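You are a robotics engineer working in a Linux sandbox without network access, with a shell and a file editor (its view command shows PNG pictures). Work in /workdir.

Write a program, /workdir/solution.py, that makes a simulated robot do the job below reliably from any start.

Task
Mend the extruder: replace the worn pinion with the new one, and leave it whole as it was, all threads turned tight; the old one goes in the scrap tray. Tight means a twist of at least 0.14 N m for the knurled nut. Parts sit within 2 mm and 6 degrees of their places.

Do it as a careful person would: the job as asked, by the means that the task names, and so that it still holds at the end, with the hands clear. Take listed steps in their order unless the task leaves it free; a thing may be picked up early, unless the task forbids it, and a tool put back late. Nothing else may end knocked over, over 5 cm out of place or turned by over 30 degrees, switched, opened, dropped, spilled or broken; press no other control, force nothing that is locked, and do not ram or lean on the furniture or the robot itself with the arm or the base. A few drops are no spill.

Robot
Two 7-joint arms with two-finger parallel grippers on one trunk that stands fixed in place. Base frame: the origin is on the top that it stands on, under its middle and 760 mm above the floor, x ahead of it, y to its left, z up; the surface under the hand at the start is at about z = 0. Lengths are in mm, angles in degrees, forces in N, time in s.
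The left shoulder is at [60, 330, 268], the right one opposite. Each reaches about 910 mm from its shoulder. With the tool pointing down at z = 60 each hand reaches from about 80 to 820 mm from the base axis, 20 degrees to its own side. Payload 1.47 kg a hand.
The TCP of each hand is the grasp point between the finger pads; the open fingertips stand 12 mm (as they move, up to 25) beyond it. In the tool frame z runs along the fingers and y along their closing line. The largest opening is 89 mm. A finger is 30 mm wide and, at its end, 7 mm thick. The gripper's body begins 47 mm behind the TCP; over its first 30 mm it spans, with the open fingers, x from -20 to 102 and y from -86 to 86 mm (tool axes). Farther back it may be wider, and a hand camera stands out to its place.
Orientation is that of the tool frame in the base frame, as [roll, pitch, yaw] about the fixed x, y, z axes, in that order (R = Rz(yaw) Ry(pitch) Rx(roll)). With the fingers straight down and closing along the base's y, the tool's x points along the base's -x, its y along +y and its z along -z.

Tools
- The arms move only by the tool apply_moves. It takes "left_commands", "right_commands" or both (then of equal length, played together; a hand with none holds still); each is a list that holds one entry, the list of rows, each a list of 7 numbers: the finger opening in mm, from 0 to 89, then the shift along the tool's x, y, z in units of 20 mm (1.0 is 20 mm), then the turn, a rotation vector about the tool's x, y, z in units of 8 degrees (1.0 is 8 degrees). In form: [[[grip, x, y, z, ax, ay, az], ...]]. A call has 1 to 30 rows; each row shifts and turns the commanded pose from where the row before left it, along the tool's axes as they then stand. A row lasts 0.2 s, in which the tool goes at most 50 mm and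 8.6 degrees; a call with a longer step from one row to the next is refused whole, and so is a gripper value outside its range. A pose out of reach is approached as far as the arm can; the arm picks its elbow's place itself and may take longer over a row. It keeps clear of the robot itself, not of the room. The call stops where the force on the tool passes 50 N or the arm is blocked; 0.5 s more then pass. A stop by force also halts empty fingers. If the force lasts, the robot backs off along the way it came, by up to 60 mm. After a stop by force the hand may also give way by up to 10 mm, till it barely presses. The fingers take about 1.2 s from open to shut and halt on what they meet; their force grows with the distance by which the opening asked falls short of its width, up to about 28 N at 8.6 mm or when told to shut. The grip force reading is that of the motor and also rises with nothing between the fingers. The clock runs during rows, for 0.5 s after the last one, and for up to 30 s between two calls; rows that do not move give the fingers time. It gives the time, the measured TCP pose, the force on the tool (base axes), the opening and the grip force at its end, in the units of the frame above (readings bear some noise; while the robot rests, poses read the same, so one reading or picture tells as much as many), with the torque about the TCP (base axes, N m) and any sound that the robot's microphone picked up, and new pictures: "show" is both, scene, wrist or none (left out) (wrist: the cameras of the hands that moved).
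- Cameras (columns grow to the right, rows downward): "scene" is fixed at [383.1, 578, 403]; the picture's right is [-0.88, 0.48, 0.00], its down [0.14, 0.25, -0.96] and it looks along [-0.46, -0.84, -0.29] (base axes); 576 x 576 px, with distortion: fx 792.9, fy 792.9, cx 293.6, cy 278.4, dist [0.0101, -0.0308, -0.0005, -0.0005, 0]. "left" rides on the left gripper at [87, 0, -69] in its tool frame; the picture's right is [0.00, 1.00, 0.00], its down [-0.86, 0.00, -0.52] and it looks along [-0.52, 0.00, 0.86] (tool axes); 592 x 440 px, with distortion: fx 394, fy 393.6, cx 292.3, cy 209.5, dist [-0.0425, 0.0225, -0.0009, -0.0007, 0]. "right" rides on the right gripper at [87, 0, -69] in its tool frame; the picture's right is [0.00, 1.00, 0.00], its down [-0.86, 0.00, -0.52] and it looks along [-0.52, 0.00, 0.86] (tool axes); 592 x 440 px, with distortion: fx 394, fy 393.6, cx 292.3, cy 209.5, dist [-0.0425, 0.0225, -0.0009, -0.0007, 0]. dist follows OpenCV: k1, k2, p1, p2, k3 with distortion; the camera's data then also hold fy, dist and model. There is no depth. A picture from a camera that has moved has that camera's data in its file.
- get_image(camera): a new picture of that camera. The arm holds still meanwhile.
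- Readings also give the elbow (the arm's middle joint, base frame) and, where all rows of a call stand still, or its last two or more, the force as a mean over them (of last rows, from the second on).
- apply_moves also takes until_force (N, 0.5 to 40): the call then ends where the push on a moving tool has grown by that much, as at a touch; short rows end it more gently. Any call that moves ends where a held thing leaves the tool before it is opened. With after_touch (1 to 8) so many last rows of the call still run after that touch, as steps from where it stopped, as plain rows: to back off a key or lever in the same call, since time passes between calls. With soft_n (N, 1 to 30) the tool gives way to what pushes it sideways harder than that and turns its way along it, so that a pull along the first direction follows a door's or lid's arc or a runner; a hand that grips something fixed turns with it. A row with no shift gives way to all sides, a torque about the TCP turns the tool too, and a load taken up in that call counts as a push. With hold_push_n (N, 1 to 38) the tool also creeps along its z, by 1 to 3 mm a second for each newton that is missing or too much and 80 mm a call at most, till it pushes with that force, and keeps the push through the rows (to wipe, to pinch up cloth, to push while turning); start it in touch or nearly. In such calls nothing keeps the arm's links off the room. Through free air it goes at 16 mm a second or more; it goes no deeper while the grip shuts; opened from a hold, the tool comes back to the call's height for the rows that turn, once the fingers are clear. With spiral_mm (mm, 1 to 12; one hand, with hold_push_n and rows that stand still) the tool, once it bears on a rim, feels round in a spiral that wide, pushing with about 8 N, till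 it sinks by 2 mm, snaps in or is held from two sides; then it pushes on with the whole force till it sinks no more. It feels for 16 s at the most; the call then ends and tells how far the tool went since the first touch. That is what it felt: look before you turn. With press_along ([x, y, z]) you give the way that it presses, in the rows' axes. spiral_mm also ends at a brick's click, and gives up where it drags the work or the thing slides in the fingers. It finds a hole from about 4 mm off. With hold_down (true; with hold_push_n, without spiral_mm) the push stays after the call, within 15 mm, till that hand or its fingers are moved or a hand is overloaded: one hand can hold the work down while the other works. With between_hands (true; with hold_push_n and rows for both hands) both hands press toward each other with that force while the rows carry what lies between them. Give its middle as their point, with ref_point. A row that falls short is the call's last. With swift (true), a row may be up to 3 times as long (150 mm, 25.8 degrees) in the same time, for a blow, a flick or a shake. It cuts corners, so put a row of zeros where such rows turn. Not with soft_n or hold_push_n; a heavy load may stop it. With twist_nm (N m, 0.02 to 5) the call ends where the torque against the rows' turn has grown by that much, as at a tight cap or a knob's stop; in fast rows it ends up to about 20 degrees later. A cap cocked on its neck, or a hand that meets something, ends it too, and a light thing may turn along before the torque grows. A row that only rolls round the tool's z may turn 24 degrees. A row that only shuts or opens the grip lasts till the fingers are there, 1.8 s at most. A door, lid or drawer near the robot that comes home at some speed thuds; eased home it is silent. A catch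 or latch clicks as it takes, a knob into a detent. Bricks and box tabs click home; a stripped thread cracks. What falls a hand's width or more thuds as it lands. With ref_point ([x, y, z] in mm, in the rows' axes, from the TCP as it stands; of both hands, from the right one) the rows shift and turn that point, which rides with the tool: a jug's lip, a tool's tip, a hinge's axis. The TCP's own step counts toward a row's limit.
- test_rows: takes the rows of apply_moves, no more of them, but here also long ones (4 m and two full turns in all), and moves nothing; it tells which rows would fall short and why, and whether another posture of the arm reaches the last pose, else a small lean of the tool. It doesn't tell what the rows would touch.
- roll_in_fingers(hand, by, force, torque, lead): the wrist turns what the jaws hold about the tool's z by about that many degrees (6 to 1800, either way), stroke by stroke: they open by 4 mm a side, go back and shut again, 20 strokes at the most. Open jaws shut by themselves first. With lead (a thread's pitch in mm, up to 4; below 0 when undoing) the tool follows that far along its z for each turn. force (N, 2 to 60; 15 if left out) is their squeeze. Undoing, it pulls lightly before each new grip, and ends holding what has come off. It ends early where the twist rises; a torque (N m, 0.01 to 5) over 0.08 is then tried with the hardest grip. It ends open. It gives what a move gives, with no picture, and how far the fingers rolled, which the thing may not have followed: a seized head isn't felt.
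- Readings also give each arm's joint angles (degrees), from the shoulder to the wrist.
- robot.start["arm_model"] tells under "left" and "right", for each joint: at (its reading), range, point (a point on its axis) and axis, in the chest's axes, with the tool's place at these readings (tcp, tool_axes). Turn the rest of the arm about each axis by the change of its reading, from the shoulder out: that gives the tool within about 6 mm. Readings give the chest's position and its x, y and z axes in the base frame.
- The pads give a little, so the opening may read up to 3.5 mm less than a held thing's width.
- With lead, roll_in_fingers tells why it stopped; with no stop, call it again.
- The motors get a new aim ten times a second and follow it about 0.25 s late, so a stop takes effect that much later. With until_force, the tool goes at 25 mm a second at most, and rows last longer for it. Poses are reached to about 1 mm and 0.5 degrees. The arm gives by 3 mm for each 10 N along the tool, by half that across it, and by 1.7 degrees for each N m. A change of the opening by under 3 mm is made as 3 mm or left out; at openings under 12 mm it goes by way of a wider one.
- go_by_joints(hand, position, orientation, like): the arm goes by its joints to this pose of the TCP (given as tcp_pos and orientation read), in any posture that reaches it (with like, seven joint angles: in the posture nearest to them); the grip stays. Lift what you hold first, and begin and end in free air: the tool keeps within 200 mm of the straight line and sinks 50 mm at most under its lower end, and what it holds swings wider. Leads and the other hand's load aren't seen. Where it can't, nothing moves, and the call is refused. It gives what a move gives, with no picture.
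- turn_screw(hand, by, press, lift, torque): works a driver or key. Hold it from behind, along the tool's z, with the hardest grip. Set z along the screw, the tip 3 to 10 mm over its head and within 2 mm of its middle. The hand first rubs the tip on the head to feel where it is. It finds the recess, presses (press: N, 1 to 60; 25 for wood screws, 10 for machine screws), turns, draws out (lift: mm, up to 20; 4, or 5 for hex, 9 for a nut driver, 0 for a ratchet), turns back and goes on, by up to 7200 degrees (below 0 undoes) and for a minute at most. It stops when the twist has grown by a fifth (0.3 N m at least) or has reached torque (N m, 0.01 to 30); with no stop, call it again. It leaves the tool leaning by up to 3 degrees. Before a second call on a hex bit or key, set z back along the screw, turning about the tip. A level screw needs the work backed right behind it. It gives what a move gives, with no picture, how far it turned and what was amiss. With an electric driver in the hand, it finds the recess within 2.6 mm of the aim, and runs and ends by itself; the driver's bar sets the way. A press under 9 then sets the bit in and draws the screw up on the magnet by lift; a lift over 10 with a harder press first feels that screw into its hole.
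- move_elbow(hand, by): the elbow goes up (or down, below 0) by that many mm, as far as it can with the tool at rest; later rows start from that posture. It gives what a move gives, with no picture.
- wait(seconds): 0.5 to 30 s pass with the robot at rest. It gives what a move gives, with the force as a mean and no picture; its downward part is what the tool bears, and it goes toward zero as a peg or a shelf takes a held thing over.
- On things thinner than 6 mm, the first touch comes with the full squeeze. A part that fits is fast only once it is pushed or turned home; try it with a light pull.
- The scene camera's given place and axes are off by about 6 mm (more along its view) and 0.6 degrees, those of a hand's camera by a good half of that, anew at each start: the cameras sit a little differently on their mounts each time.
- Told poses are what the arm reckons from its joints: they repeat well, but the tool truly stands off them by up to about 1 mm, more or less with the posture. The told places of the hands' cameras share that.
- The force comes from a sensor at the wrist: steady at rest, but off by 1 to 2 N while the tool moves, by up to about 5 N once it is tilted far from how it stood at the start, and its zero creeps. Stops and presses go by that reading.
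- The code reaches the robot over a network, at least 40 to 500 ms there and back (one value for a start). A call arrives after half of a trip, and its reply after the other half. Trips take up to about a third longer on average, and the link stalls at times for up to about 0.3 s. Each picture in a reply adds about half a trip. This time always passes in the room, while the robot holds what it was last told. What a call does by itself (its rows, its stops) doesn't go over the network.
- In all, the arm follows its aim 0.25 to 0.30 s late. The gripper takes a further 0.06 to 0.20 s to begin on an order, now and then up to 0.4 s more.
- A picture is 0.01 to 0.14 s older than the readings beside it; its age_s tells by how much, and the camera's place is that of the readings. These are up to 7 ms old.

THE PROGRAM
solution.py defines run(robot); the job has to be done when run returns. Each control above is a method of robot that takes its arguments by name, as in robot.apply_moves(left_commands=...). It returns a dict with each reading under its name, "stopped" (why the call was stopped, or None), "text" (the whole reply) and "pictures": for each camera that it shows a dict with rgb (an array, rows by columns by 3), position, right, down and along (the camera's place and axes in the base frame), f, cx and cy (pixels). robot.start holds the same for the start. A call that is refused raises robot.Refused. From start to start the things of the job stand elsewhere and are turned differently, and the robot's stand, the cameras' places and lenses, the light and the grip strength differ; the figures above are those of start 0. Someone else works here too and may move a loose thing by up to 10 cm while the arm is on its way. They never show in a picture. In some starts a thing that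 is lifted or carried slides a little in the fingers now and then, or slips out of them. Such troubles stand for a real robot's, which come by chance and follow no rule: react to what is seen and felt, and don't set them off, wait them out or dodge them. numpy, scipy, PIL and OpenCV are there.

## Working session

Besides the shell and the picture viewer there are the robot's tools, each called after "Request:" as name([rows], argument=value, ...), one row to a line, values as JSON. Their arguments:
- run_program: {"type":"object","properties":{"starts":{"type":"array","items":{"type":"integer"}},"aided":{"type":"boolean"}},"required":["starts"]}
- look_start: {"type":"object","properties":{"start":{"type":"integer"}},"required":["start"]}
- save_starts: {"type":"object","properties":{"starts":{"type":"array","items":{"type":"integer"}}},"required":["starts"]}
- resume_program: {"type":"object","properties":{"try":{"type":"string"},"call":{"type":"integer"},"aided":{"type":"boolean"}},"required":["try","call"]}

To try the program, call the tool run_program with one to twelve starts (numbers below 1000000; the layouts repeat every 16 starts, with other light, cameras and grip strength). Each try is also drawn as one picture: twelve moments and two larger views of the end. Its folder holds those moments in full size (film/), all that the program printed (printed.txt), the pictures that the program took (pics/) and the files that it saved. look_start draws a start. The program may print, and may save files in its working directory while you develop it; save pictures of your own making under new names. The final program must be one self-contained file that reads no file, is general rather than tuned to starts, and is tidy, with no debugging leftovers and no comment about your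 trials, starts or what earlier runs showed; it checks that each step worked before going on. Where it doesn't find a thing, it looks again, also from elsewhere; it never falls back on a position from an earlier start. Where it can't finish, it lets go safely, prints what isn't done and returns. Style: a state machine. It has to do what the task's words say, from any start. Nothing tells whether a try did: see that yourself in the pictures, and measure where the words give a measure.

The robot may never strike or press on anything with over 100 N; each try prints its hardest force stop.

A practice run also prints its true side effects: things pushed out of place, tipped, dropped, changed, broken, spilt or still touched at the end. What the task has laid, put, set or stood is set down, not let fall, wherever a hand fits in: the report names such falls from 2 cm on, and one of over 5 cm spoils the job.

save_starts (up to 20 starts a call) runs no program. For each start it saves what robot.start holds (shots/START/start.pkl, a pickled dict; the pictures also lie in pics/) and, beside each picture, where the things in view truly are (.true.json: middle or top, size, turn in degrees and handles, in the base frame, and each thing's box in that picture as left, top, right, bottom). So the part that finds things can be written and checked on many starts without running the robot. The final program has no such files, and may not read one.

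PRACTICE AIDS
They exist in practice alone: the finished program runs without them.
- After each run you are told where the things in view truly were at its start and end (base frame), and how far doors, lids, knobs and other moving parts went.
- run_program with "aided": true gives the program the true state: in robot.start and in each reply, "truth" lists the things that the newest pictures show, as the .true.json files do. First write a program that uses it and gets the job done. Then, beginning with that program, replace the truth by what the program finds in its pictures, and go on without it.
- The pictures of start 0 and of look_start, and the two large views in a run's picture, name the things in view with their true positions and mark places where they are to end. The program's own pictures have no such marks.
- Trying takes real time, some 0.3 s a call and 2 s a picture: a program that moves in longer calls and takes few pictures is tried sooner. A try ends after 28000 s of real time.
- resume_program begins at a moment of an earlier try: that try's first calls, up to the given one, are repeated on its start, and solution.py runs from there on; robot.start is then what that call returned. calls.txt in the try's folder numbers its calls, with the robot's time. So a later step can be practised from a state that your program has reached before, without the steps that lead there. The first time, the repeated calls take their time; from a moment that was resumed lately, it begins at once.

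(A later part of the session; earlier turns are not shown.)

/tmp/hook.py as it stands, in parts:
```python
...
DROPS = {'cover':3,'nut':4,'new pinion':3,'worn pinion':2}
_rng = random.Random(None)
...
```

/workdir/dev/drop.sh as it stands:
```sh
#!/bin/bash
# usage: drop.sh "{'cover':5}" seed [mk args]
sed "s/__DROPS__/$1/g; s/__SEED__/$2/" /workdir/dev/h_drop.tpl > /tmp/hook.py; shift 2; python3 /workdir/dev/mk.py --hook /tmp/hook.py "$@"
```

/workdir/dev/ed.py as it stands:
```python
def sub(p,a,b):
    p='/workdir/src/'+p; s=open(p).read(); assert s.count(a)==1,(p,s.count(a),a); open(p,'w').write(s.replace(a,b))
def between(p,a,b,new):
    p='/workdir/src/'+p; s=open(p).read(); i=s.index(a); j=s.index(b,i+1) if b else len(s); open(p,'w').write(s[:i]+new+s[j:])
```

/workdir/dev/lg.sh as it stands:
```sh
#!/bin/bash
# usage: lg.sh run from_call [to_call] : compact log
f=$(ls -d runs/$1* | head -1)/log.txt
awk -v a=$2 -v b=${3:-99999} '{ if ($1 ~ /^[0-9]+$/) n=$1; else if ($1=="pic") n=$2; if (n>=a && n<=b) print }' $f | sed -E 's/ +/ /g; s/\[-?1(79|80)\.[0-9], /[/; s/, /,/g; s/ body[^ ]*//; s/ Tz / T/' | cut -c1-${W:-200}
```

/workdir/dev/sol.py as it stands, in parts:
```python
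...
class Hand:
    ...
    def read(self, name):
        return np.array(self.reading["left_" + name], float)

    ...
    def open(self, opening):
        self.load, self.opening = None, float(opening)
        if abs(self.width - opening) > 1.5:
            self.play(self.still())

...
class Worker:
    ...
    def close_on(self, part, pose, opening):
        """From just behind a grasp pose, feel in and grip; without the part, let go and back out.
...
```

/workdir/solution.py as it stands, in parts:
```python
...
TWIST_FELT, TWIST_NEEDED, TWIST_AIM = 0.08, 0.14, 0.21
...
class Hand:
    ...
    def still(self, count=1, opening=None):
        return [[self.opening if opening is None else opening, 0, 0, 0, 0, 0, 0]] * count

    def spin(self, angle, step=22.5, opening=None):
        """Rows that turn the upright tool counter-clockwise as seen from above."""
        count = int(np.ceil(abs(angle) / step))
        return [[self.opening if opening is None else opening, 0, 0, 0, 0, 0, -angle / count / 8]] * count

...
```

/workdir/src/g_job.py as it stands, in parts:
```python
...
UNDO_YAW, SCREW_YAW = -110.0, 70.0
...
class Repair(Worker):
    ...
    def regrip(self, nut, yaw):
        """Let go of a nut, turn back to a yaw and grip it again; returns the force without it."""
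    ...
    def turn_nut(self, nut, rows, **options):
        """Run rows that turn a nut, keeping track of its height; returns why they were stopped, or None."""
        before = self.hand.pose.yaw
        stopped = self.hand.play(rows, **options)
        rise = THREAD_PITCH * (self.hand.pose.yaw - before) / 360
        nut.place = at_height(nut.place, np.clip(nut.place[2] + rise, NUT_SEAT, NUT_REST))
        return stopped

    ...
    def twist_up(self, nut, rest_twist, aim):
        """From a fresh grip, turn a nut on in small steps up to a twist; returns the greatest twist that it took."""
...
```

View /tmp/m.png

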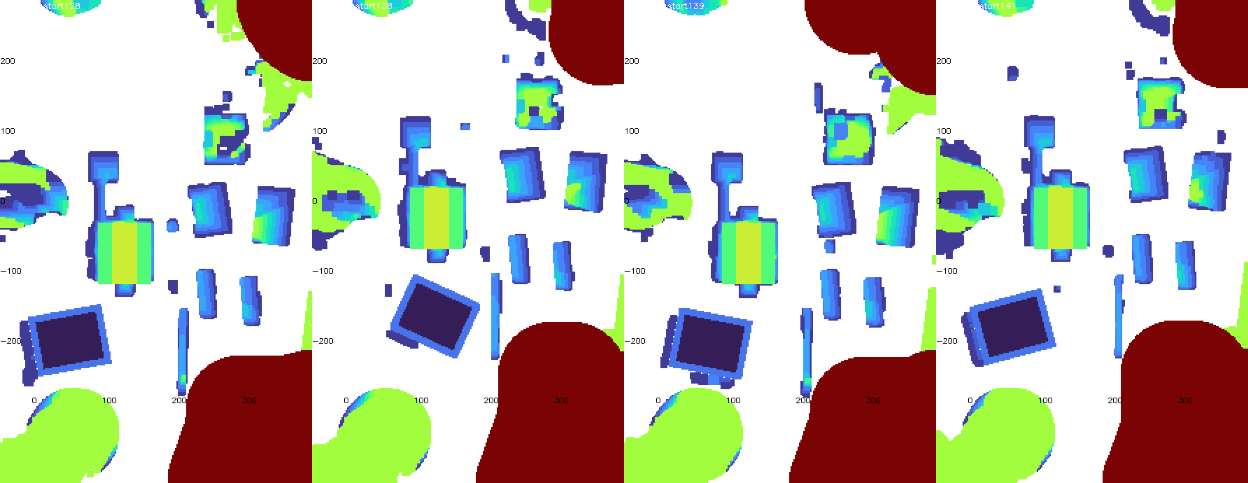

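Request:
run_program(starts=[131,142,150,151,157,164], aided=true)

```text
start 131: the program ran to its end; ended at 882 s after 580 calls; force stops 0; side effects: none; picture: runs/032_start131/film.png
truly, at the start (base frame, mm): idler roller middle [132.0, -36.0, 58.0], turned -90.0 degrees; extruder cover middle [132.0, -23.0, 72.0], turned -90.0 degrees; knurled nut middle [132.0, 7.0, 83.0], turned -90.0 degrees; knurled nut middle [132.0, -53.0, 83.0], turned -90.0 degrees; worn pinion middle [132.0, -20.0, 59.0], turned -90.0 degrees; scrap top [30.0, -118.0, 4.0], turned 12.0 degrees; bench power supply middle [481.0, -260.0, 75.0], turned -90.0 degrees; bench power supply power switch middle [398.0, -300.0, 64.0], turned to -12.0 degrees (shut -12.0, open 12.0); bench power supply volts dial middle [394.0, -238.0, 62.0], turned to 0.0 degrees (shut 0.0, open 270.0); small monitor power switch middle [565.0, 145.0, 109.0], turned to -12.0 degrees (shut -12.0, open 12.0); soldering station power switch middle [310.0, 196.0, 59.0], turned to -12.0 degrees (shut -12.0, open 12.0); red test lead middle [361.0, -321.0, 15.0]; cell charger test button middle [440.0, -125.0, 38.0], slid to -0.0 (shut 0.0, open 3.0); black test lead middle [362.0, -199.0, 15.0]; cell charger power switch middle [445.0, -148.0, 16.0], turned to -12.0 degrees (shut -12.0, open 12.0); soldering station middle [374.0, 240.0, 45.0], turned -90.0 degrees
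truly, at the end (base frame, mm): idler roller middle [132.0, -36.0, 58.0], turned -95.0 degrees; pinion middle [132.0, -20.0, 59.0], turned 131.0 degrees; extruder cover middle [132.0, -23.0, 72.0], turned -92.0 degrees; knurled nut middle [132.0, 7.0, 83.0], turned 73.0 degrees; knurled nut middle [131.0, -53.0, 83.0], turned 74.0 degrees; worn pinion middle [33.0, -118.0, 13.0], turned -90.0 degrees; scrap top [30.0, -118.0, 4.0], turned 12.0 degrees; extruder body middle [132.0, -23.0, 45.0], turned -91.0 degrees; lithium cell middle [248.0, -81.0, 9.0], turned -85.0 degrees; test cradle clamp middle [300.0, -193.0, 87.0], turned to 105.0 degrees (shut 0.0, open 105.0); driver board middle [255.0, 40.0, 4.0], turned -82.0 degrees; lithium cell middle [311.0, -91.0, 9.0], turned -85.0 degrees; solder reel middle [262.0, 140.0, 36.0], turned -90.0 degrees; flux brush middle [215.0, -160.0, 10.0], turned -90.0 degrees; plywood tag middle [345.0, 30.0, 3.0], turned -96.0 degrees; soldering station power switch middle [310.0, 196.0, 59.0], turned to -12.0 degrees (shut -12.0, open 12.0)
truly, parts that move: bench power supply power switch turns from -12 (shut) to 12 (open) degrees: -12 at the start, -12 to -12 on the way, -12 at the end; bench power supply volts dial turns from 0 (shut) to 270 (open) degrees: 0 at the start, 0 to 0 on the way, 0 at the end; small monitor power switch turns from -12 (shut) to 12 (open) degrees: -12 at the start, -12 to -12 on the way, -12 at the end; soldering station power switch turns from -12 (shut) to 12 (open) degrees: -12 at the start, -12 to -12 on the way, -12 at the end; cell charger test button slides from 0 (shut) to 3 (open) mm: -0 at the start, -0 to -0 on the way, -0 at the end; cell charger power switch turns from -12 (shut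) to 12 (open) degrees: -12 at the start, -12 to -12 on the way, -12 at the end; soldering station heat dial turns from 0 (shut) to 180 (open) degrees: 0 at the start, 0 to 0 on the way, 0 at the end; charger front sprung contact slides from 0 (shut) to 7 (open) mm: -0 at the start, -0 to -0 on the way, -0 at the end
A nut is tight at 0.24 N m.
A nut is tight at 0.22 N m.
The extruder is mended, and the worn pinion is in the scrap tray.

start 142: the program ran to its end; ended at 702 s after 412 calls; force stops 0; side effects: none; picture: runs/032_start142/film.png
truly, at the start (base frame, mm): pinion middle [47.0, -60.0, 9.0], turned 45.0 degrees; extruder cover middle [132.0, -23.0, 72.0], turned -90.0 degrees; knurled nut middle [132.0, 7.0, 83.0], turned -90.0 degrees; knurled nut middle [132.0, -53.0, 83.0], turned -90.0 degrees; worn pinion middle [132.0, -20.0, 59.0], turned -90.0 degrees; scrap top [78.0, -147.0, 4.0], turned -60.0 degrees; small monitor power switch middle [565.0, 145.0, 109.0], turned to -12.0 degrees (shut -12.0, open 12.0); bench power supply power switch middle [398.0, -300.0, 64.0], turned to -12.0 degrees (shut -12.0, open 12.0); charger front sprung contact middle [485.0, -63.0, 32.0], slid to -0.0 (shut 0.0, open 7.0); charger rear sprung contact middle [525.0, -63.0, 32.0], slid to -0.0 (shut 0.0, open 7.0); test cradle clamp middle [300.0, -193.0, 87.0], turned to 105.0 degrees (shut 0.0, open 105.0); bench power supply volts dial middle [394.0, -238.0, 62.0], turned to 0.0 degrees (shut 0.0, open 270.0); drill charging dock middle [485.0, 45.0, 12.0], turned -90.0 degrees; cell charger test button middle [440.0, -125.0, 38.0], slid to -0.0 (shut 0.0, open 3.0); bench power supply middle [481.0, -260.0, 75.0], turned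 -90.0 degrees; red banana plug middle [343.0, -280.0, 33.0], turned -90.0 degrees
truly, at the end (base frame, mm): pinion middle [132.0, -20.0, 59.0], turned 15.0 degrees; extruder cover middle [132.0, -23.0, 72.0], turned -91.0 degrees; knurled nut middle [132.0, 7.0, 83.0], turned 53.0 degrees; knurled nut middle [131.0, -53.0, 83.0], turned 69.0 degrees; worn pinion middle [80.0, -147.0, 13.0], turned -90.0 degrees; scrap top [78.0, -147.0, 4.0], turned -60.0 degrees; extruder body middle [132.0, -23.0, 45.0], turned -91.0 degrees; lithium cell middle [248.0, -81.0, 9.0], turned -85.0 degrees; test cradle clamp middle [300.0, -193.0, 87.0], turned to 105.0 degrees (shut 0.0, open 105.0); driver board middle [255.0, 40.0, 4.0], turned -82.0 degrees; lithium cell middle [311.0, -91.0, 9.0], turned -85.0 degrees; solder reel middle [262.0, 140.0, 36.0], turned -90.0 degrees; flux brush middle [215.0, -160.0, 10.0], turned -90.0 degrees; plywood tag middle [345.0, 30.0, 3.0], turned -96.0 degrees; soldering station power switch middle [310.0, 196.0, 59.0], turned to -12.0 degrees (shut -12.0, open 12.0); heat gun middle [325.0, -735.0, 97.0], turned -90.0 degrees
truly, parts that move: small monitor power switch turns from -12 (shut) to 12 (open) degrees: -12 at the start, -12 to -12 on the way, -12 at the end; bench power supply power switch turns from -12 (shut) to 12 (open) degrees: -12 at the start, -12 to -12 on the way, -12 at the end; charger front sprung contact slides from 0 (shut) to 7 (open) mm: -0 at the start, -0 to -0 on the way, -0 at the end; charger rear sprung contact slides from 0 (shut) to 7 (open) mm: -0 at the start, -0 to -0 on the way, -0 at the end; test cradle clamp turns from 0 (shut) to 105 (open) degrees: 105 at the start, 105 to 105 on the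 way, 105 at the end; bench power supply volts dial turns from 0 (shut) to 270 (open) degrees: 0 at the start, 0 to 0 on the way, 0 at the end; cell charger test button slides from 0 (shut) to 3 (open) mm: -0 at the start, -0 to -0 on the way, -0 at the end; cell charger power switch turns from -12 (shut) to 12 (open) degrees: -12 at the start, -12 to -12 on the way, -12 at the end
A nut is tight at 0.24 N m.
A nut is tight at 0.29 N m.
The extruder is mended, and the worn pinion is in the scrap tray.

start 150: the program ran to its end; ended at 863 s after 456 calls; force stops 0; side effects: none; picture: runs/032_start150/film.png
truly, at the start (base frame, mm): idler roller middle [132.0, -36.0, 58.0], turned -90.0 degrees; pinion middle [53.0, 137.0, 9.0], turned -105.0 degrees; extruder cover middle [132.0, -23.0, 72.0], turned -90.0 degrees; knurled nut middle [132.0, 7.0, 83.0], turned -90.0 degrees; knurled nut middle [132.0, -53.0, 83.0], turned -90.0 degrees; worn pinion middle [132.0, -20.0, 59.0], turned -90.0 degrees; scrap top [114.0, -146.0, 4.0], turned -70.0 degrees; test cradle clamp middle [300.0, -193.0, 87.0], turned to 105.0 degrees (shut 0.0, open 105.0); small monitor power switch middle [565.0, 145.0, 109.0], turned to -12.0 degrees (shut -12.0, open 12.0); soldering station power switch middle [310.0, 196.0, 59.0], turned to -12.0 degrees (shut -12.0, open 12.0); bench power supply volts dial middle [394.0, -238.0, 62.0], turned to 0.0 degrees (shut 0.0, open 270.0); bench power supply power switch middle [398.0, -300.0, 64.0], turned to -12.0 degrees (shut -12.0, open 12.0); soldering station middle [374.0, 240.0, 45.0], turned -90.0 degrees; solder reel middle [262.0, 140.0, 36.0], turned -90.0 degrees; bench power supply middle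 [481.0, -260.0, 75.0], turned -90.0 degrees; black banana plug middle [343.0, -240.0, 33.0], turned -90.0 degrees
truly, at the end (base frame, mm): idler roller middle [132.0, -36.0, 58.0], turned -91.0 degrees; pinion middle [132.0, -20.0, 59.0], turned 0.0 degrees; extruder cover middle [131.0, -23.0, 72.0], turned -91.0 degrees; knurled nut middle [132.0, 7.0, 83.0], turned 95.0 degrees; knurled nut middle [132.0, -53.0, 83.0], turned -150.0 degrees; worn pinion middle [114.0, -145.0, 13.0], turned -90.0 degrees; scrap top [114.0, -146.0, 4.0], turned -70.0 degrees; extruder body middle [132.0, -23.0, 45.0], turned -91.0 degrees; lithium cell middle [248.0, -81.0, 9.0], turned -85.0 degrees; test cradle clamp middle [300.0, -193.0, 87.0], turned to 105.0 degrees (shut 0.0, open 105.0); driver board middle [255.0, 40.0, 4.0], turned -82.0 degrees; lithium cell middle [311.0, -91.0, 9.0], turned -85.0 degrees; solder reel middle [262.0, 140.0, 36.0], turned -90.0 degrees; flux brush middle [215.0, -160.0, 10.0], turned -90.0 degrees; plywood tag middle [345.0, 30.0, 3.0], turned -96.0 degrees; scrap tray middle [114.0, -146.0, 11.0], turned -70.0 degrees
truly, parts that move: test cradle clamp turns from 0 (shut) to 105 (open) degrees: 105 at the start, 105 to 105 on the way, 105 at the end; small monitor power switch turns from -12 (shut) to 12 (open) degrees: -12 at the start, -12 to -12 on the way, -12 at the end; soldering station power switch turns from -12 (shut) to 12 (open) degrees: -12 at the start, -12 to -12 on the way, -12 at the end; bench power supply volts dial turns from 0 (shut) to 270 (open) degrees: 0 at the start, 0 to 0 on the way, 0 at the end; bench power supply power switch turns from -12 (shut) to 12 (open) degrees: -12 at the start, -12 to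 -12 on the way, -12 at the end; soldering station heat dial turns from 0 (shut) to 180 (open) degrees: 0 at the start, 0 to 0 on the way, 0 at the end; charger front sprung contact slides from 0 (shut) to 7 (open) mm: -0 at the start, -0 to -0 on the way, -0 at the end; cell charger test button slides from 0 (shut) to 3 (open) mm: -0 at the start, -0 to -0 on the way, -0 at the end
A nut is tight at 0.25 N m.
A nut is tight at 0.22 N m.
The extruder is mended, and the worn pinion is in the scrap tray.

start 151: the program ran to its end; ended at 849 s after 637 calls; force stops 0; side effects: none; picture: runs/032_start151/film.png
truly, at the start (base frame, mm): idler roller middle [132.0, -36.0, 58.0], turned -90.0 degrees; pinion middle [95.0, 189.0, 9.0], turned 131.0 degrees; extruder cover middle [132.0, -23.0, 72.0], turned -90.0 degrees; knurled nut middle [132.0, 7.0, 83.0], turned -90.0 degrees; knurled nut middle [132.0, -53.0, 83.0], turned -90.0 degrees; worn pinion middle [132.0, -20.0, 59.0], turned -90.0 degrees; test cradle clamp middle [300.0, -193.0, 87.0], turned to 105.0 degrees (shut 0.0, open 105.0); bench power supply volts dial middle [394.0, -238.0, 62.0], turned to 0.0 degrees (shut 0.0, open 270.0); bench power supply middle [481.0, -260.0, 75.0], turned -90.0 degrees; bench power supply power switch middle [398.0, -300.0, 64.0], turned to -12.0 degrees (shut -12.0, open 12.0); black banana plug middle [343.0, -240.0, 33.0], turned -90.0 degrees; red banana plug middle [343.0, -280.0, 33.0], turned -90.0 degrees; cell charger test button middle [440.0, -125.0, 38.0], slid to -0.0 (shut 0.0, open 3.0); black test lead middle [362.0, -199.0, 15.0]; soldering station power switch middle [310.0, 196.0, 59.0], turned to -12.0 degrees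 (shut -12.0, open 12.0); red test lead middle [361.0, -321.0, 15.0]
truly, at the end (base frame, mm): idler roller middle [132.0, -36.0, 58.0], turned -100.0 degrees; pinion middle [132.0, -20.0, 59.0], turned 56.0 degrees; extruder cover middle [132.0, -22.0, 72.0], turned -90.0 degrees; knurled nut middle [132.0, 7.0, 83.0], turned 71.0 degrees; knurled nut middle [132.0, -53.0, 83.0], turned 71.0 degrees; worn pinion middle [91.0, -128.0, 13.0], turned -80.0 degrees; scrap top [91.0, -128.0, 4.0], turned -105.0 degrees; extruder body middle [132.0, -23.0, 45.0], turned -90.0 degrees; lithium cell middle [248.0, -81.0, 9.0], turned -85.0 degrees; driver board middle [255.0, 40.0, 4.0], turned -82.0 degrees; test cradle clamp middle [300.0, -193.0, 87.0], turned to 105.0 degrees (shut 0.0, open 105.0); lithium cell middle [311.0, -91.0, 9.0], turned -85.0 degrees; solder reel middle [262.0, 140.0, 36.0], turned -90.0 degrees; flux brush middle [215.0, -160.0, 10.0], turned -90.0 degrees; plywood tag middle [345.0, 30.0, 3.0], turned -96.0 degrees; scrap tray middle [91.0, -128.0, 11.0], turned -105.0 degrees
truly, parts that move: test cradle clamp turns from 0 (shut) to 105 (open) degrees: 105 at the start, 105 to 105 on the way, 105 at the end; bench power supply volts dial turns from 0 (shut) to 270 (open) degrees: 0 at the start, 0 to 0 on the way, 0 at the end; bench power supply power switch turns from -12 (shut) to 12 (open) degrees: -12 at the start, -12 to -12 on the way, -12 at the end; cell charger test button slides from 0 (shut) to 3 (open) mm: -0 at the start, -0 to -0 on the way, -0 at the end; soldering station power switch turns from -12 (shut) to 12 (open) degrees: -12 at the start, -12 to -12 on the way, -12 at the end; small monitor power switch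 turns from -12 (shut) to 12 (open) degrees: -12 at the start, -12 to -12 on the way, -12 at the end; soldering station heat dial turns from 0 (shut) to 180 (open) degrees: 0 at the start, 0 to 0 on the way, 0 at the end; charger front sprung contact slides from 0 (shut) to 7 (open) mm: -0 at the start, -0 to -0 on the way, -0 at the end
A nut is tight at 0.25 N m.
A nut is tight at 0.22 N m.
The extruder is mended, and the worn pinion is in the scrap tray.

start 157: the program ran to its end; ended at 743 s after 601 calls; force stops 0; side effects: none; picture: runs/032_start157/film.png
truly, at the start (base frame, mm): idler roller middle [132.0, -36.0, 58.0], turned -90.0 degrees; extruder cover middle [132.0, -23.0, 72.0], turned -90.0 degrees; knurled nut middle [132.0, 7.0, 83.0], turned -90.0 degrees; knurled nut middle [132.0, -53.0, 83.0], turned -90.0 degrees; worn pinion middle [132.0, -20.0, 59.0], turned -90.0 degrees; scrap top [62.0, -179.0, 4.0], turned -75.0 degrees; bench power supply power switch middle [398.0, -300.0, 64.0], turned to -12.0 degrees (shut -12.0, open 12.0); bench power supply middle [481.0, -260.0, 75.0], turned -90.0 degrees; bench power supply volts dial middle [394.0, -238.0, 62.0], turned to 0.0 degrees (shut 0.0, open 270.0); soldering station power switch middle [310.0, 196.0, 59.0], turned to -12.0 degrees (shut -12.0, open 12.0); small monitor power switch middle [565.0, 145.0, 109.0], turned to -12.0 degrees (shut -12.0, open 12.0); red banana plug middle [343.0, -280.0, 33.0], turned -90.0 degrees; black banana plug middle [343.0, -240.0, 33.0], turned -90.0 degrees; soldering station middle [374.0, 240.0, 45.0], turned -90.0 degrees; red test lead middle [361.0, -321.0, 15.0]; solder reel middle [262.0, 140.0,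 36.0], turned -90.0 degrees
truly, at the end (base frame, mm): idler roller middle [132.0, -36.0, 58.0], turned -89.0 degrees; pinion middle [132.0, -20.0, 59.0], turned 32.0 degrees; extruder cover middle [132.0, -23.0, 72.0], turned -91.0 degrees; knurled nut middle [132.0, 7.0, 83.0], turned 77.0 degrees; knurled nut middle [132.0, -53.0, 83.0], turned 70.0 degrees; worn pinion middle [65.0, -178.0, 13.0], turned -45.0 degrees; scrap top [62.0, -179.0, 4.0], turned -75.0 degrees; extruder body middle [132.0, -23.0, 45.0], turned -91.0 degrees; lithium cell middle [248.0, -81.0, 9.0], turned -85.0 degrees; test cradle clamp middle [300.0, -193.0, 87.0], turned to 105.0 degrees (shut 0.0, open 105.0); driver board middle [255.0, 40.0, 4.0], turned -82.0 degrees; lithium cell middle [311.0, -91.0, 9.0], turned -85.0 degrees; solder reel middle [262.0, 140.0, 36.0], turned -90.0 degrees; flux brush middle [215.0, -160.0, 10.0], turned -90.0 degrees; plywood tag middle [345.0, 30.0, 3.0], turned -96.0 degrees; soldering station power switch middle [310.0, 196.0, 59.0], turned to -12.0 degrees (shut -12.0, open 12.0)
truly, parts that move: bench power supply power switch turns from -12 (shut) to 12 (open) degrees: -12 at the start, -12 to -12 on the way, -12 at the end; bench power supply volts dial turns from 0 (shut) to 270 (open) degrees: 0 at the start, 0 to 0 on the way, 0 at the end; soldering station power switch turns from -12 (shut) to 12 (open) degrees: -12 at the start, -12 to -12 on the way, -12 at the end; small monitor power switch turns from -12 (shut) to 12 (open) degrees: -12 at the start, -12 to -12 on the way, -12 at the end; soldering station heat dial turns from 0 (shut) to 180 (open) degrees: 0 at the start, 0 to 0 on the way, 0 at the end; charger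 front sprung contact slides from 0 (shut) to 7 (open) mm: -0 at the start, -0 to -0 on the way, -0 at the end; cell charger test button slides from 0 (shut) to 3 (open) mm: -0 at the start, -0 to -0 on the way, -0 at the end; test cradle clamp turns from 0 (shut) to 105 (open) degrees: 105 at the start, 105 to 105 on the way, 105 at the end
A nut is tight at 0.25 N m.
A nut is tight at 0.22 N m.
The extruder is mended, and the worn pinion is in the scrap tray.

start 164: the program ran to its end; ended at 866 s after 489 calls; force stops 0; side effects: none; picture: runs/032_start164/film.png
truly, at the start (base frame, mm): idler roller middle [132.0, -36.0, 58.0], turned -90.0 degrees; pinion middle [74.0, 54.0, 8.0], turned -87.0 degrees; extruder cover middle [132.0, -23.0, 72.0], turned -90.0 degrees; knurled nut middle [132.0, 7.0, 83.0], turned -90.0 degrees; knurled nut middle [132.0, -53.0, 83.0], turned -90.0 degrees; worn pinion middle [132.0, -20.0, 59.0], turned -90.0 degrees; scrap top [107.0, -147.0, 4.0], turned -54.0 degrees; small monitor power switch middle [565.0, 145.0, 109.0], turned to -12.0 degrees (shut -12.0, open 12.0); bench power supply power switch middle [398.0, -300.0, 64.0], turned to -12.0 degrees (shut -12.0, open 12.0); test cradle clamp middle [300.0, -193.0, 87.0], turned to 105.0 degrees (shut 0.0, open 105.0); bench power supply volts dial middle [394.0, -238.0, 62.0], turned to 0.0 degrees (shut 0.0, open 270.0); bench power supply middle [481.0, -260.0, 75.0], turned -90.0 degrees; red banana plug middle [343.0, -280.0, 33.0], turned -90.0 degrees; charger front sprung contact middle [485.0, -63.0, 32.0], slid to -0.0 (shut 0.0, open 7.0); black banana plug middle [343.0, -240.0, 33.0], turned -90.0 degrees; charger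 rear sprung contact middle [525.0, -63.0, 32.0], slid to -0.0 (shut 0.0, open 7.0)
truly, at the end (base frame, mm): idler roller middle [133.0, -36.0, 58.0], turned -88.0 degrees; pinion middle [133.0, -20.0, 59.0], turned -103.0 degrees; extruder cover middle [132.0, -22.0, 72.0], turned -90.0 degrees; knurled nut middle [132.0, 7.0, 83.0], turned 62.0 degrees; knurled nut middle [132.0, -53.0, 83.0], turned 76.0 degrees; worn pinion middle [109.0, -148.0, 13.0], turned -92.0 degrees; scrap top [107.0, -148.0, 4.0], turned -54.0 degrees; extruder body middle [132.0, -23.0, 45.0], turned -90.0 degrees; lithium cell middle [248.0, -81.0, 9.0], turned -85.0 degrees; test cradle clamp middle [300.0, -193.0, 87.0], turned to 105.0 degrees (shut 0.0, open 105.0); driver board middle [255.0, 40.0, 4.0], turned -82.0 degrees; lithium cell middle [311.0, -91.0, 9.0], turned -85.0 degrees; solder reel middle [262.0, 140.0, 36.0], turned -90.0 degrees; flux brush middle [215.0, -160.0, 10.0], turned -90.0 degrees; plywood tag middle [345.0, 30.0, 3.0], turned -96.0 degrees; scrap tray middle [107.0, -148.0, 11.0], turned -54.0 degrees
truly, parts that move: small monitor power switch turns from -12 (shut) to 12 (open) degrees: -12 at the start, -12 to -12 on the way, -12 at the end; bench power supply power switch turns from -12 (shut) to 12 (open) degrees: -12 at the start, -12 to -12 on the way, -12 at the end; test cradle clamp turns from 0 (shut) to 105 (open) degrees: 105 at the start, 105 to 105 on the way, 105 at the end; bench power supply volts dial turns from 0 (shut) to 270 (open) degrees: 0 at the start, 0 to 0 on the way, 0 at the end; charger front sprung contact slides from 0 (shut) to 7 (open) mm: -0 at the start, -0 to -0 on the way, -0 at the end; charger rear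 sprung contact slides from 0 (shut) to 7 (open) mm: -0 at the start, -0 to -0 on the way, -0 at the end; cell charger test button slides from 0 (shut) to 3 (open) mm: -0 at the start, -0 to -0 on the way, -0 at the end; cell charger power switch turns from -12 (shut) to 12 (open) degrees: -12 at the start, -12 to -12 on the way, -12 at the end
A nut is tight at 0.18 N m.
A nut is tight at 0.21 N m.
The extruder is mended, and the worn pinion is in the scrap tray.
```

```bash
cd /workdir; W=150 dev/lg.sh 032_start164 0 | grep -B22 "twist_up.*0.18" | cut -c1-130 | tail -26; for s in 131 151 157; do echo $s; grep -E "^ +[0-9]+ [0-9.]+ T[0-9]{2,}" runs/032_start$s/log.txt | cut -c1-90; grep -c "close_on.*False" runs/032_start$s/log.txt; done
```

```text
 376 652.1 1 [132.4,-53.3,103.6] [0.0,70.0] F [-0.1,-0.1,0.3] T-0.01 w 21.1 J7 153.2 
 377 655.0 9 [132.4,-53.5,103.3] [0.1,-110.0] F [0.1,0.6,1.3] T-0.04 w 21.1 J7 -20.7 {'twist_nm': 0.08} 
 378 658.2 11 [132.7,-53.1,103.1] [-0.2,70.1] F [0.1,0.2,0.0] T-0.02 w 32.4 J7 153.0 
 379 659.3 2 [132.0,-53.9,104.0] [-0.2,70.0] F [0.0,0.2,0.1] T-0.02 w 32.4 J7 153.0 
 380 660.6 1 [132.1,-53.8,103.8] [-0.1,70.0] F [0.5,-0.3,-0.1] T-0.02 w 21.1 J7 153.7 
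 381 665.3 16 [132.5,-53.5,103.4] [0.1,-110.2] F [0.1,0.7,0.2] T-0.03 w 21.1 J7 -20.7 {'twist_nm': 0.08} 
 382 668.6 11 [132.4,-53.9,103.1] [0.0,70.3] F [0.1,0.5,0.1] T-0.01 w 32.4 J7 154.4 
 383 670.1 1 [132.4,-53.8,103.0] [0.0,70.2] F [0.1,0.4,0.3] T0.0 w 21.1 J7 154.3 
 384 674.0 16 [132.6,-53.5,102.9] [0.1,-110.1] F [0.1,-0.3,0.1] T-0.04 w 21.1 J7 -21.9 {'twist_nm': 0.08} 
 385 677.2 11 [132.7,-53.5,102.3] [0.0,70.3] F [0.2,0.0,0.2] T-0.02 w 32.4 J7 153.5 
 386 678.3 2 [132.7,-53.7,103.2] [0.1,70.2] F [-0.1,-0.1,0.0] T-0.02 w 32.4 J7 153.5 
 387 679.6 1 [132.6,-53.6,104.2] [0.0,69.7] F [0.2,-0.2,0.1] T-0.02 w 21.4 J7 153.3 
 388 683.6 16 [133.0,-53.6,103.8] [0.0,-101.5] F [1.6,0.3,0.4] T-0.09 w 21.1 J7 -14.0 {'twist_nm': 0.08} stopped in row 16 (left h
 389 686.5 9 [132.0,-53.8,103.4] [0.0,40.1] F [0.1,0.1,0.3] T-0.02 w 31.6 J7 124.1 
 390 688.0 1 [132.4,-54.1,103.7] [0.0,40.1] F [-0.6,0.8,0.3] T-0.01 w 21.8 J7 123.8 
 391 689.5 4 [131.9,-53.9,103.7] [0.1,32.3] F [-1.6,0.7,0.4] T0.09 w 21.8 J7 116.0 
 392 691.0 4 [131.9,-53.8,103.5] [0.1,26.7] F [-0.5,0.5,0.3] T0.15 w 21.8 J7 110.5 
 393 692.2 3 [132.2,-53.9,103.5] [0.2,23.5] F [-2.1,2.1,1.5] T0.18 w 21.8 J7 107.0 
 394 693.5 3 [132.2,-54.0,103.5] [0.3,20.5] F [-0.7,1.3,1.3] T0.14 w 21.8 J7 104.0 
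 395 694.8 3 [132.4,-53.7,103.7] [0.2,16.9] F [-1.0,0.7,1.5] T0.13 w 21.8 J7 100.4 
 396 696.1 3 [132.4,-53.6,103.6] [0.2,13.1] F [-0.1,-0.2,0.3] T0.17 w 21.8 J7 96.7 
 397 697.4 3 [132.3,-53.5,103.6] [0.2,10.0] F [-0.2,0.9,1.4] T0.12 w 21.8 J7 93.6 
 twist_up <nut [132.7 -53.4 76.1] 180.3 hold [ 0.1 0. 20.5]> 0.00 0.21 -> 0.18
131
    58 75.8 T17 30 [140.2, 140.3, 145.1] [-179.7, -2.7, -144.6] F [-0.1, 0.0, 0.0] Tz 0.0 
    135 106.5 T73 1 [119.9, 197.7, 102.7] [-180.0, 0.0, -179.9] F [-0.3, -0.1, 0.0] Tz 0.0
    203 129.5 T67 2 [119.9, 197.7, 102.7] [-180.0, 0.0, -179.9] F [-0.3, -0.1, -0.1] Tz 0.
0
151
    52 60.5 T13 30 [120.2, 184.9, 102.9] [-179.5, 0.0, -151.0] F [-0.3, -0.2, -0.2] Tz 0.0
    119 69.0 T64 1 [125.7, 188.1, 102.9] [-179.7, 0.2, 179.6] F [-0.1, -0.1, -0.2] Tz 0.0 
    184 74.8 T64 2 [125.8, 187.9, 102.9] [179.6, 0.2, 179.6] F [-0.1, 0.0, -0.2] Tz 0.0 w 
0
157
    134 67.8 T86 1 [82.8, 194.4, 104.0] [179.9, 0.0, -120.1] F [-0.3, 0.1, 0.0] Tz 0.01 w 
    221 78.3 T86 18 [96.2, 154.7, 138.7] [-179.9, -29.7, 149.9] F [0.7, 0.3, 0.2] Tz 0.05 
0
```

```bash
cd /workdir; cat > /tmp/t.py <<'EOF'
import glob,re
for d in sorted(glob.glob('/workdir/runs/0[23][0-9]_start*')):
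    try: T=open(d+'/log.txt').read().split('\n')
    except: continue
    for i,l in enumerate(T):
        if l.startswith('  twist_up') and float(l.split()[-1])>0.08:
            j=i-1; seq=[]
            while ' w ' in T[j] and float(T[j].split(' w ')[1].split()[0])<25 and 'twist_nm' not in T[j]:
                seq.append((float(T[j].split(' Tz ')[1].split()[0]),float(T[j].split(' w ')[1].split()[0]))); j-=1
            seq=seq[::-1]
            if len(seq)>6 or float(l.split()[-1])<0.21: print(d[-12:],'rest',l.split()[-4],' '.join(f"{int(round(t*100))}" for t,w in seq),'| w',*sorted(set(w for t,w in seq)),'w0',seq[0][1],'->',l.split()[-1])
EOF
python3 /tmp/t.py; grep -c twist_up runs/0[23]*/log.txt | awk -F: '{s+=$2} END {print s}'
```

```text
025_start128 rest 0.01 1 13 16 13 18 21 22 | w 21.1 21.6 w0 21.6 -> 0.21
025_start128 rest 0.02 0 15 15 18 21 21 24 | w 21.6 w0 21.6 -> 0.22
025_start137 rest 0.00 0 9 4 13 15 17 11 22 | w 21.2 21.6 w0 21.6 -> 0.22
025_start138 rest 0.00 0 8 18 15 19 20 30 | w 21.6 w0 21.6 -> 0.30
025_start139 rest 0.01 0 16 14 18 20 17 23 | w 21.6 w0 21.6 -> 0.22
025_start141 rest -0.01 -1 11 11 15 17 17 18 21 | w 21.2 21.6 w0 21.6 -> 0.22
025_start141 rest 0.01 0 17 12 7 18 17 18 24 | w 21.2 21.6 22.0 w0 22.0 -> 0.23
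025_start148 rest 0.02 4 13 11 12 21 17 24 | w 21.3 21.6 w0 21.6 -> 0.22
028_start147 rest 0.00 0 10 9 14 16 20 26 | w 21.1 21.6 w0 21.6 -> 0.26
032_start142 rest 0.01 3 13 17 11 19 20 25 | w 21.7 22.0 w0 21.7 -> 0.24
032_start142 rest 0.02 1 11 11 17 13 17 22 22 31 | w 21.3 21.7 22.0 w0 22.0 -> 0.29
032_start151 rest -0.01 1 7 8 17 16 13 7 17 10 18 24 | w 21.3 21.7 22.0 w0 22.0 -> 0.25
032_start164 rest 0.00 -1 9 15 18 14 13 17 12 | w 21.8 w0 21.8 -> 0.18
28
```

```bash
cd /workdir; cat > /tmp/e.py <<'EOF'
import sys; sys.path.insert(0,'/workdir/dev')
from ed import *
between('g_job.py','    def twist_up(self','    # Taking apart','''    def twist_up(self, nut, rest_twist, aim):
        """Turn a nut on in small steps up to a twist; returns the greatest twist that it took.

        Where the pads slip over its knurls, it is gripped afresh at another angle.
        """
        hand, greatest = self.hand, 0.0
        for angle in (30, 40, 50):
            self.regrip(nut, SCREW_YAW - angle)
            twists = [0.0]
            while len(twists) < 20 and twists[-1] < aim:
                self.turn_nut(nut, hand.spin(-float(np.clip(50 * (aim - twists[-1]), 3, 8)), step=4) + hand.still(2))
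                twists.append(hand.read("torque")[2] - rest_twist)
                runs_free = len(twists) > 6 and max(twists) < TWIST_FELT
                pads_slip = max(twists[:-4], default=0) > max(TWIST_FELT, *twists[-4:])
                if runs_free or pads_slip:
                    break
            greatest = max(greatest, *twists)
            if not TWIST_FELT <= greatest < aim:
                break
        return greatest

''')
EOF
python3 /tmp/e.py; python3 - <<'EOF'
s=open('/workdir/dev/h_drop.tpl').read()
s=s.replace("MOST_SETBACKS = 8 + sum(__DROPS__.values())\nDROPS = __DROPS__\n","MOST_SETBACKS = 13\nTIME_ALLOWED = 4000\nDROPS = {}\n")
s=s.replace("""    if DROPS.get(key, 0) <= 0: return
    if not hasattr(self, '_seeded'):
        self._seeded = True; _rng.seed(int(abs(hand.mount.sum()) * 1e6) + __SEED__)
""","""    if not hasattr(self, '_seeded'):
        self._seeded = True; _rng.seed(int(abs(hand.mount.sum()) * 1e6) + __SEED__); DROPS.update(__DROPS__)
    if DROPS.get(key, 0) <= 0: return
""")
open('/workdir/dev/h_drop.tpl','w').write(s)
EOF
dev/drop.sh "{'cover':4,'nut':3}" 11; grep -n "DROPS.update" solution.py | cut -c1-100
```

```text
1768:HOOK='import random\nprint = lambda *a, **k: _log.write(" ".join(map(str, a)) + "\\n") and _log
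```

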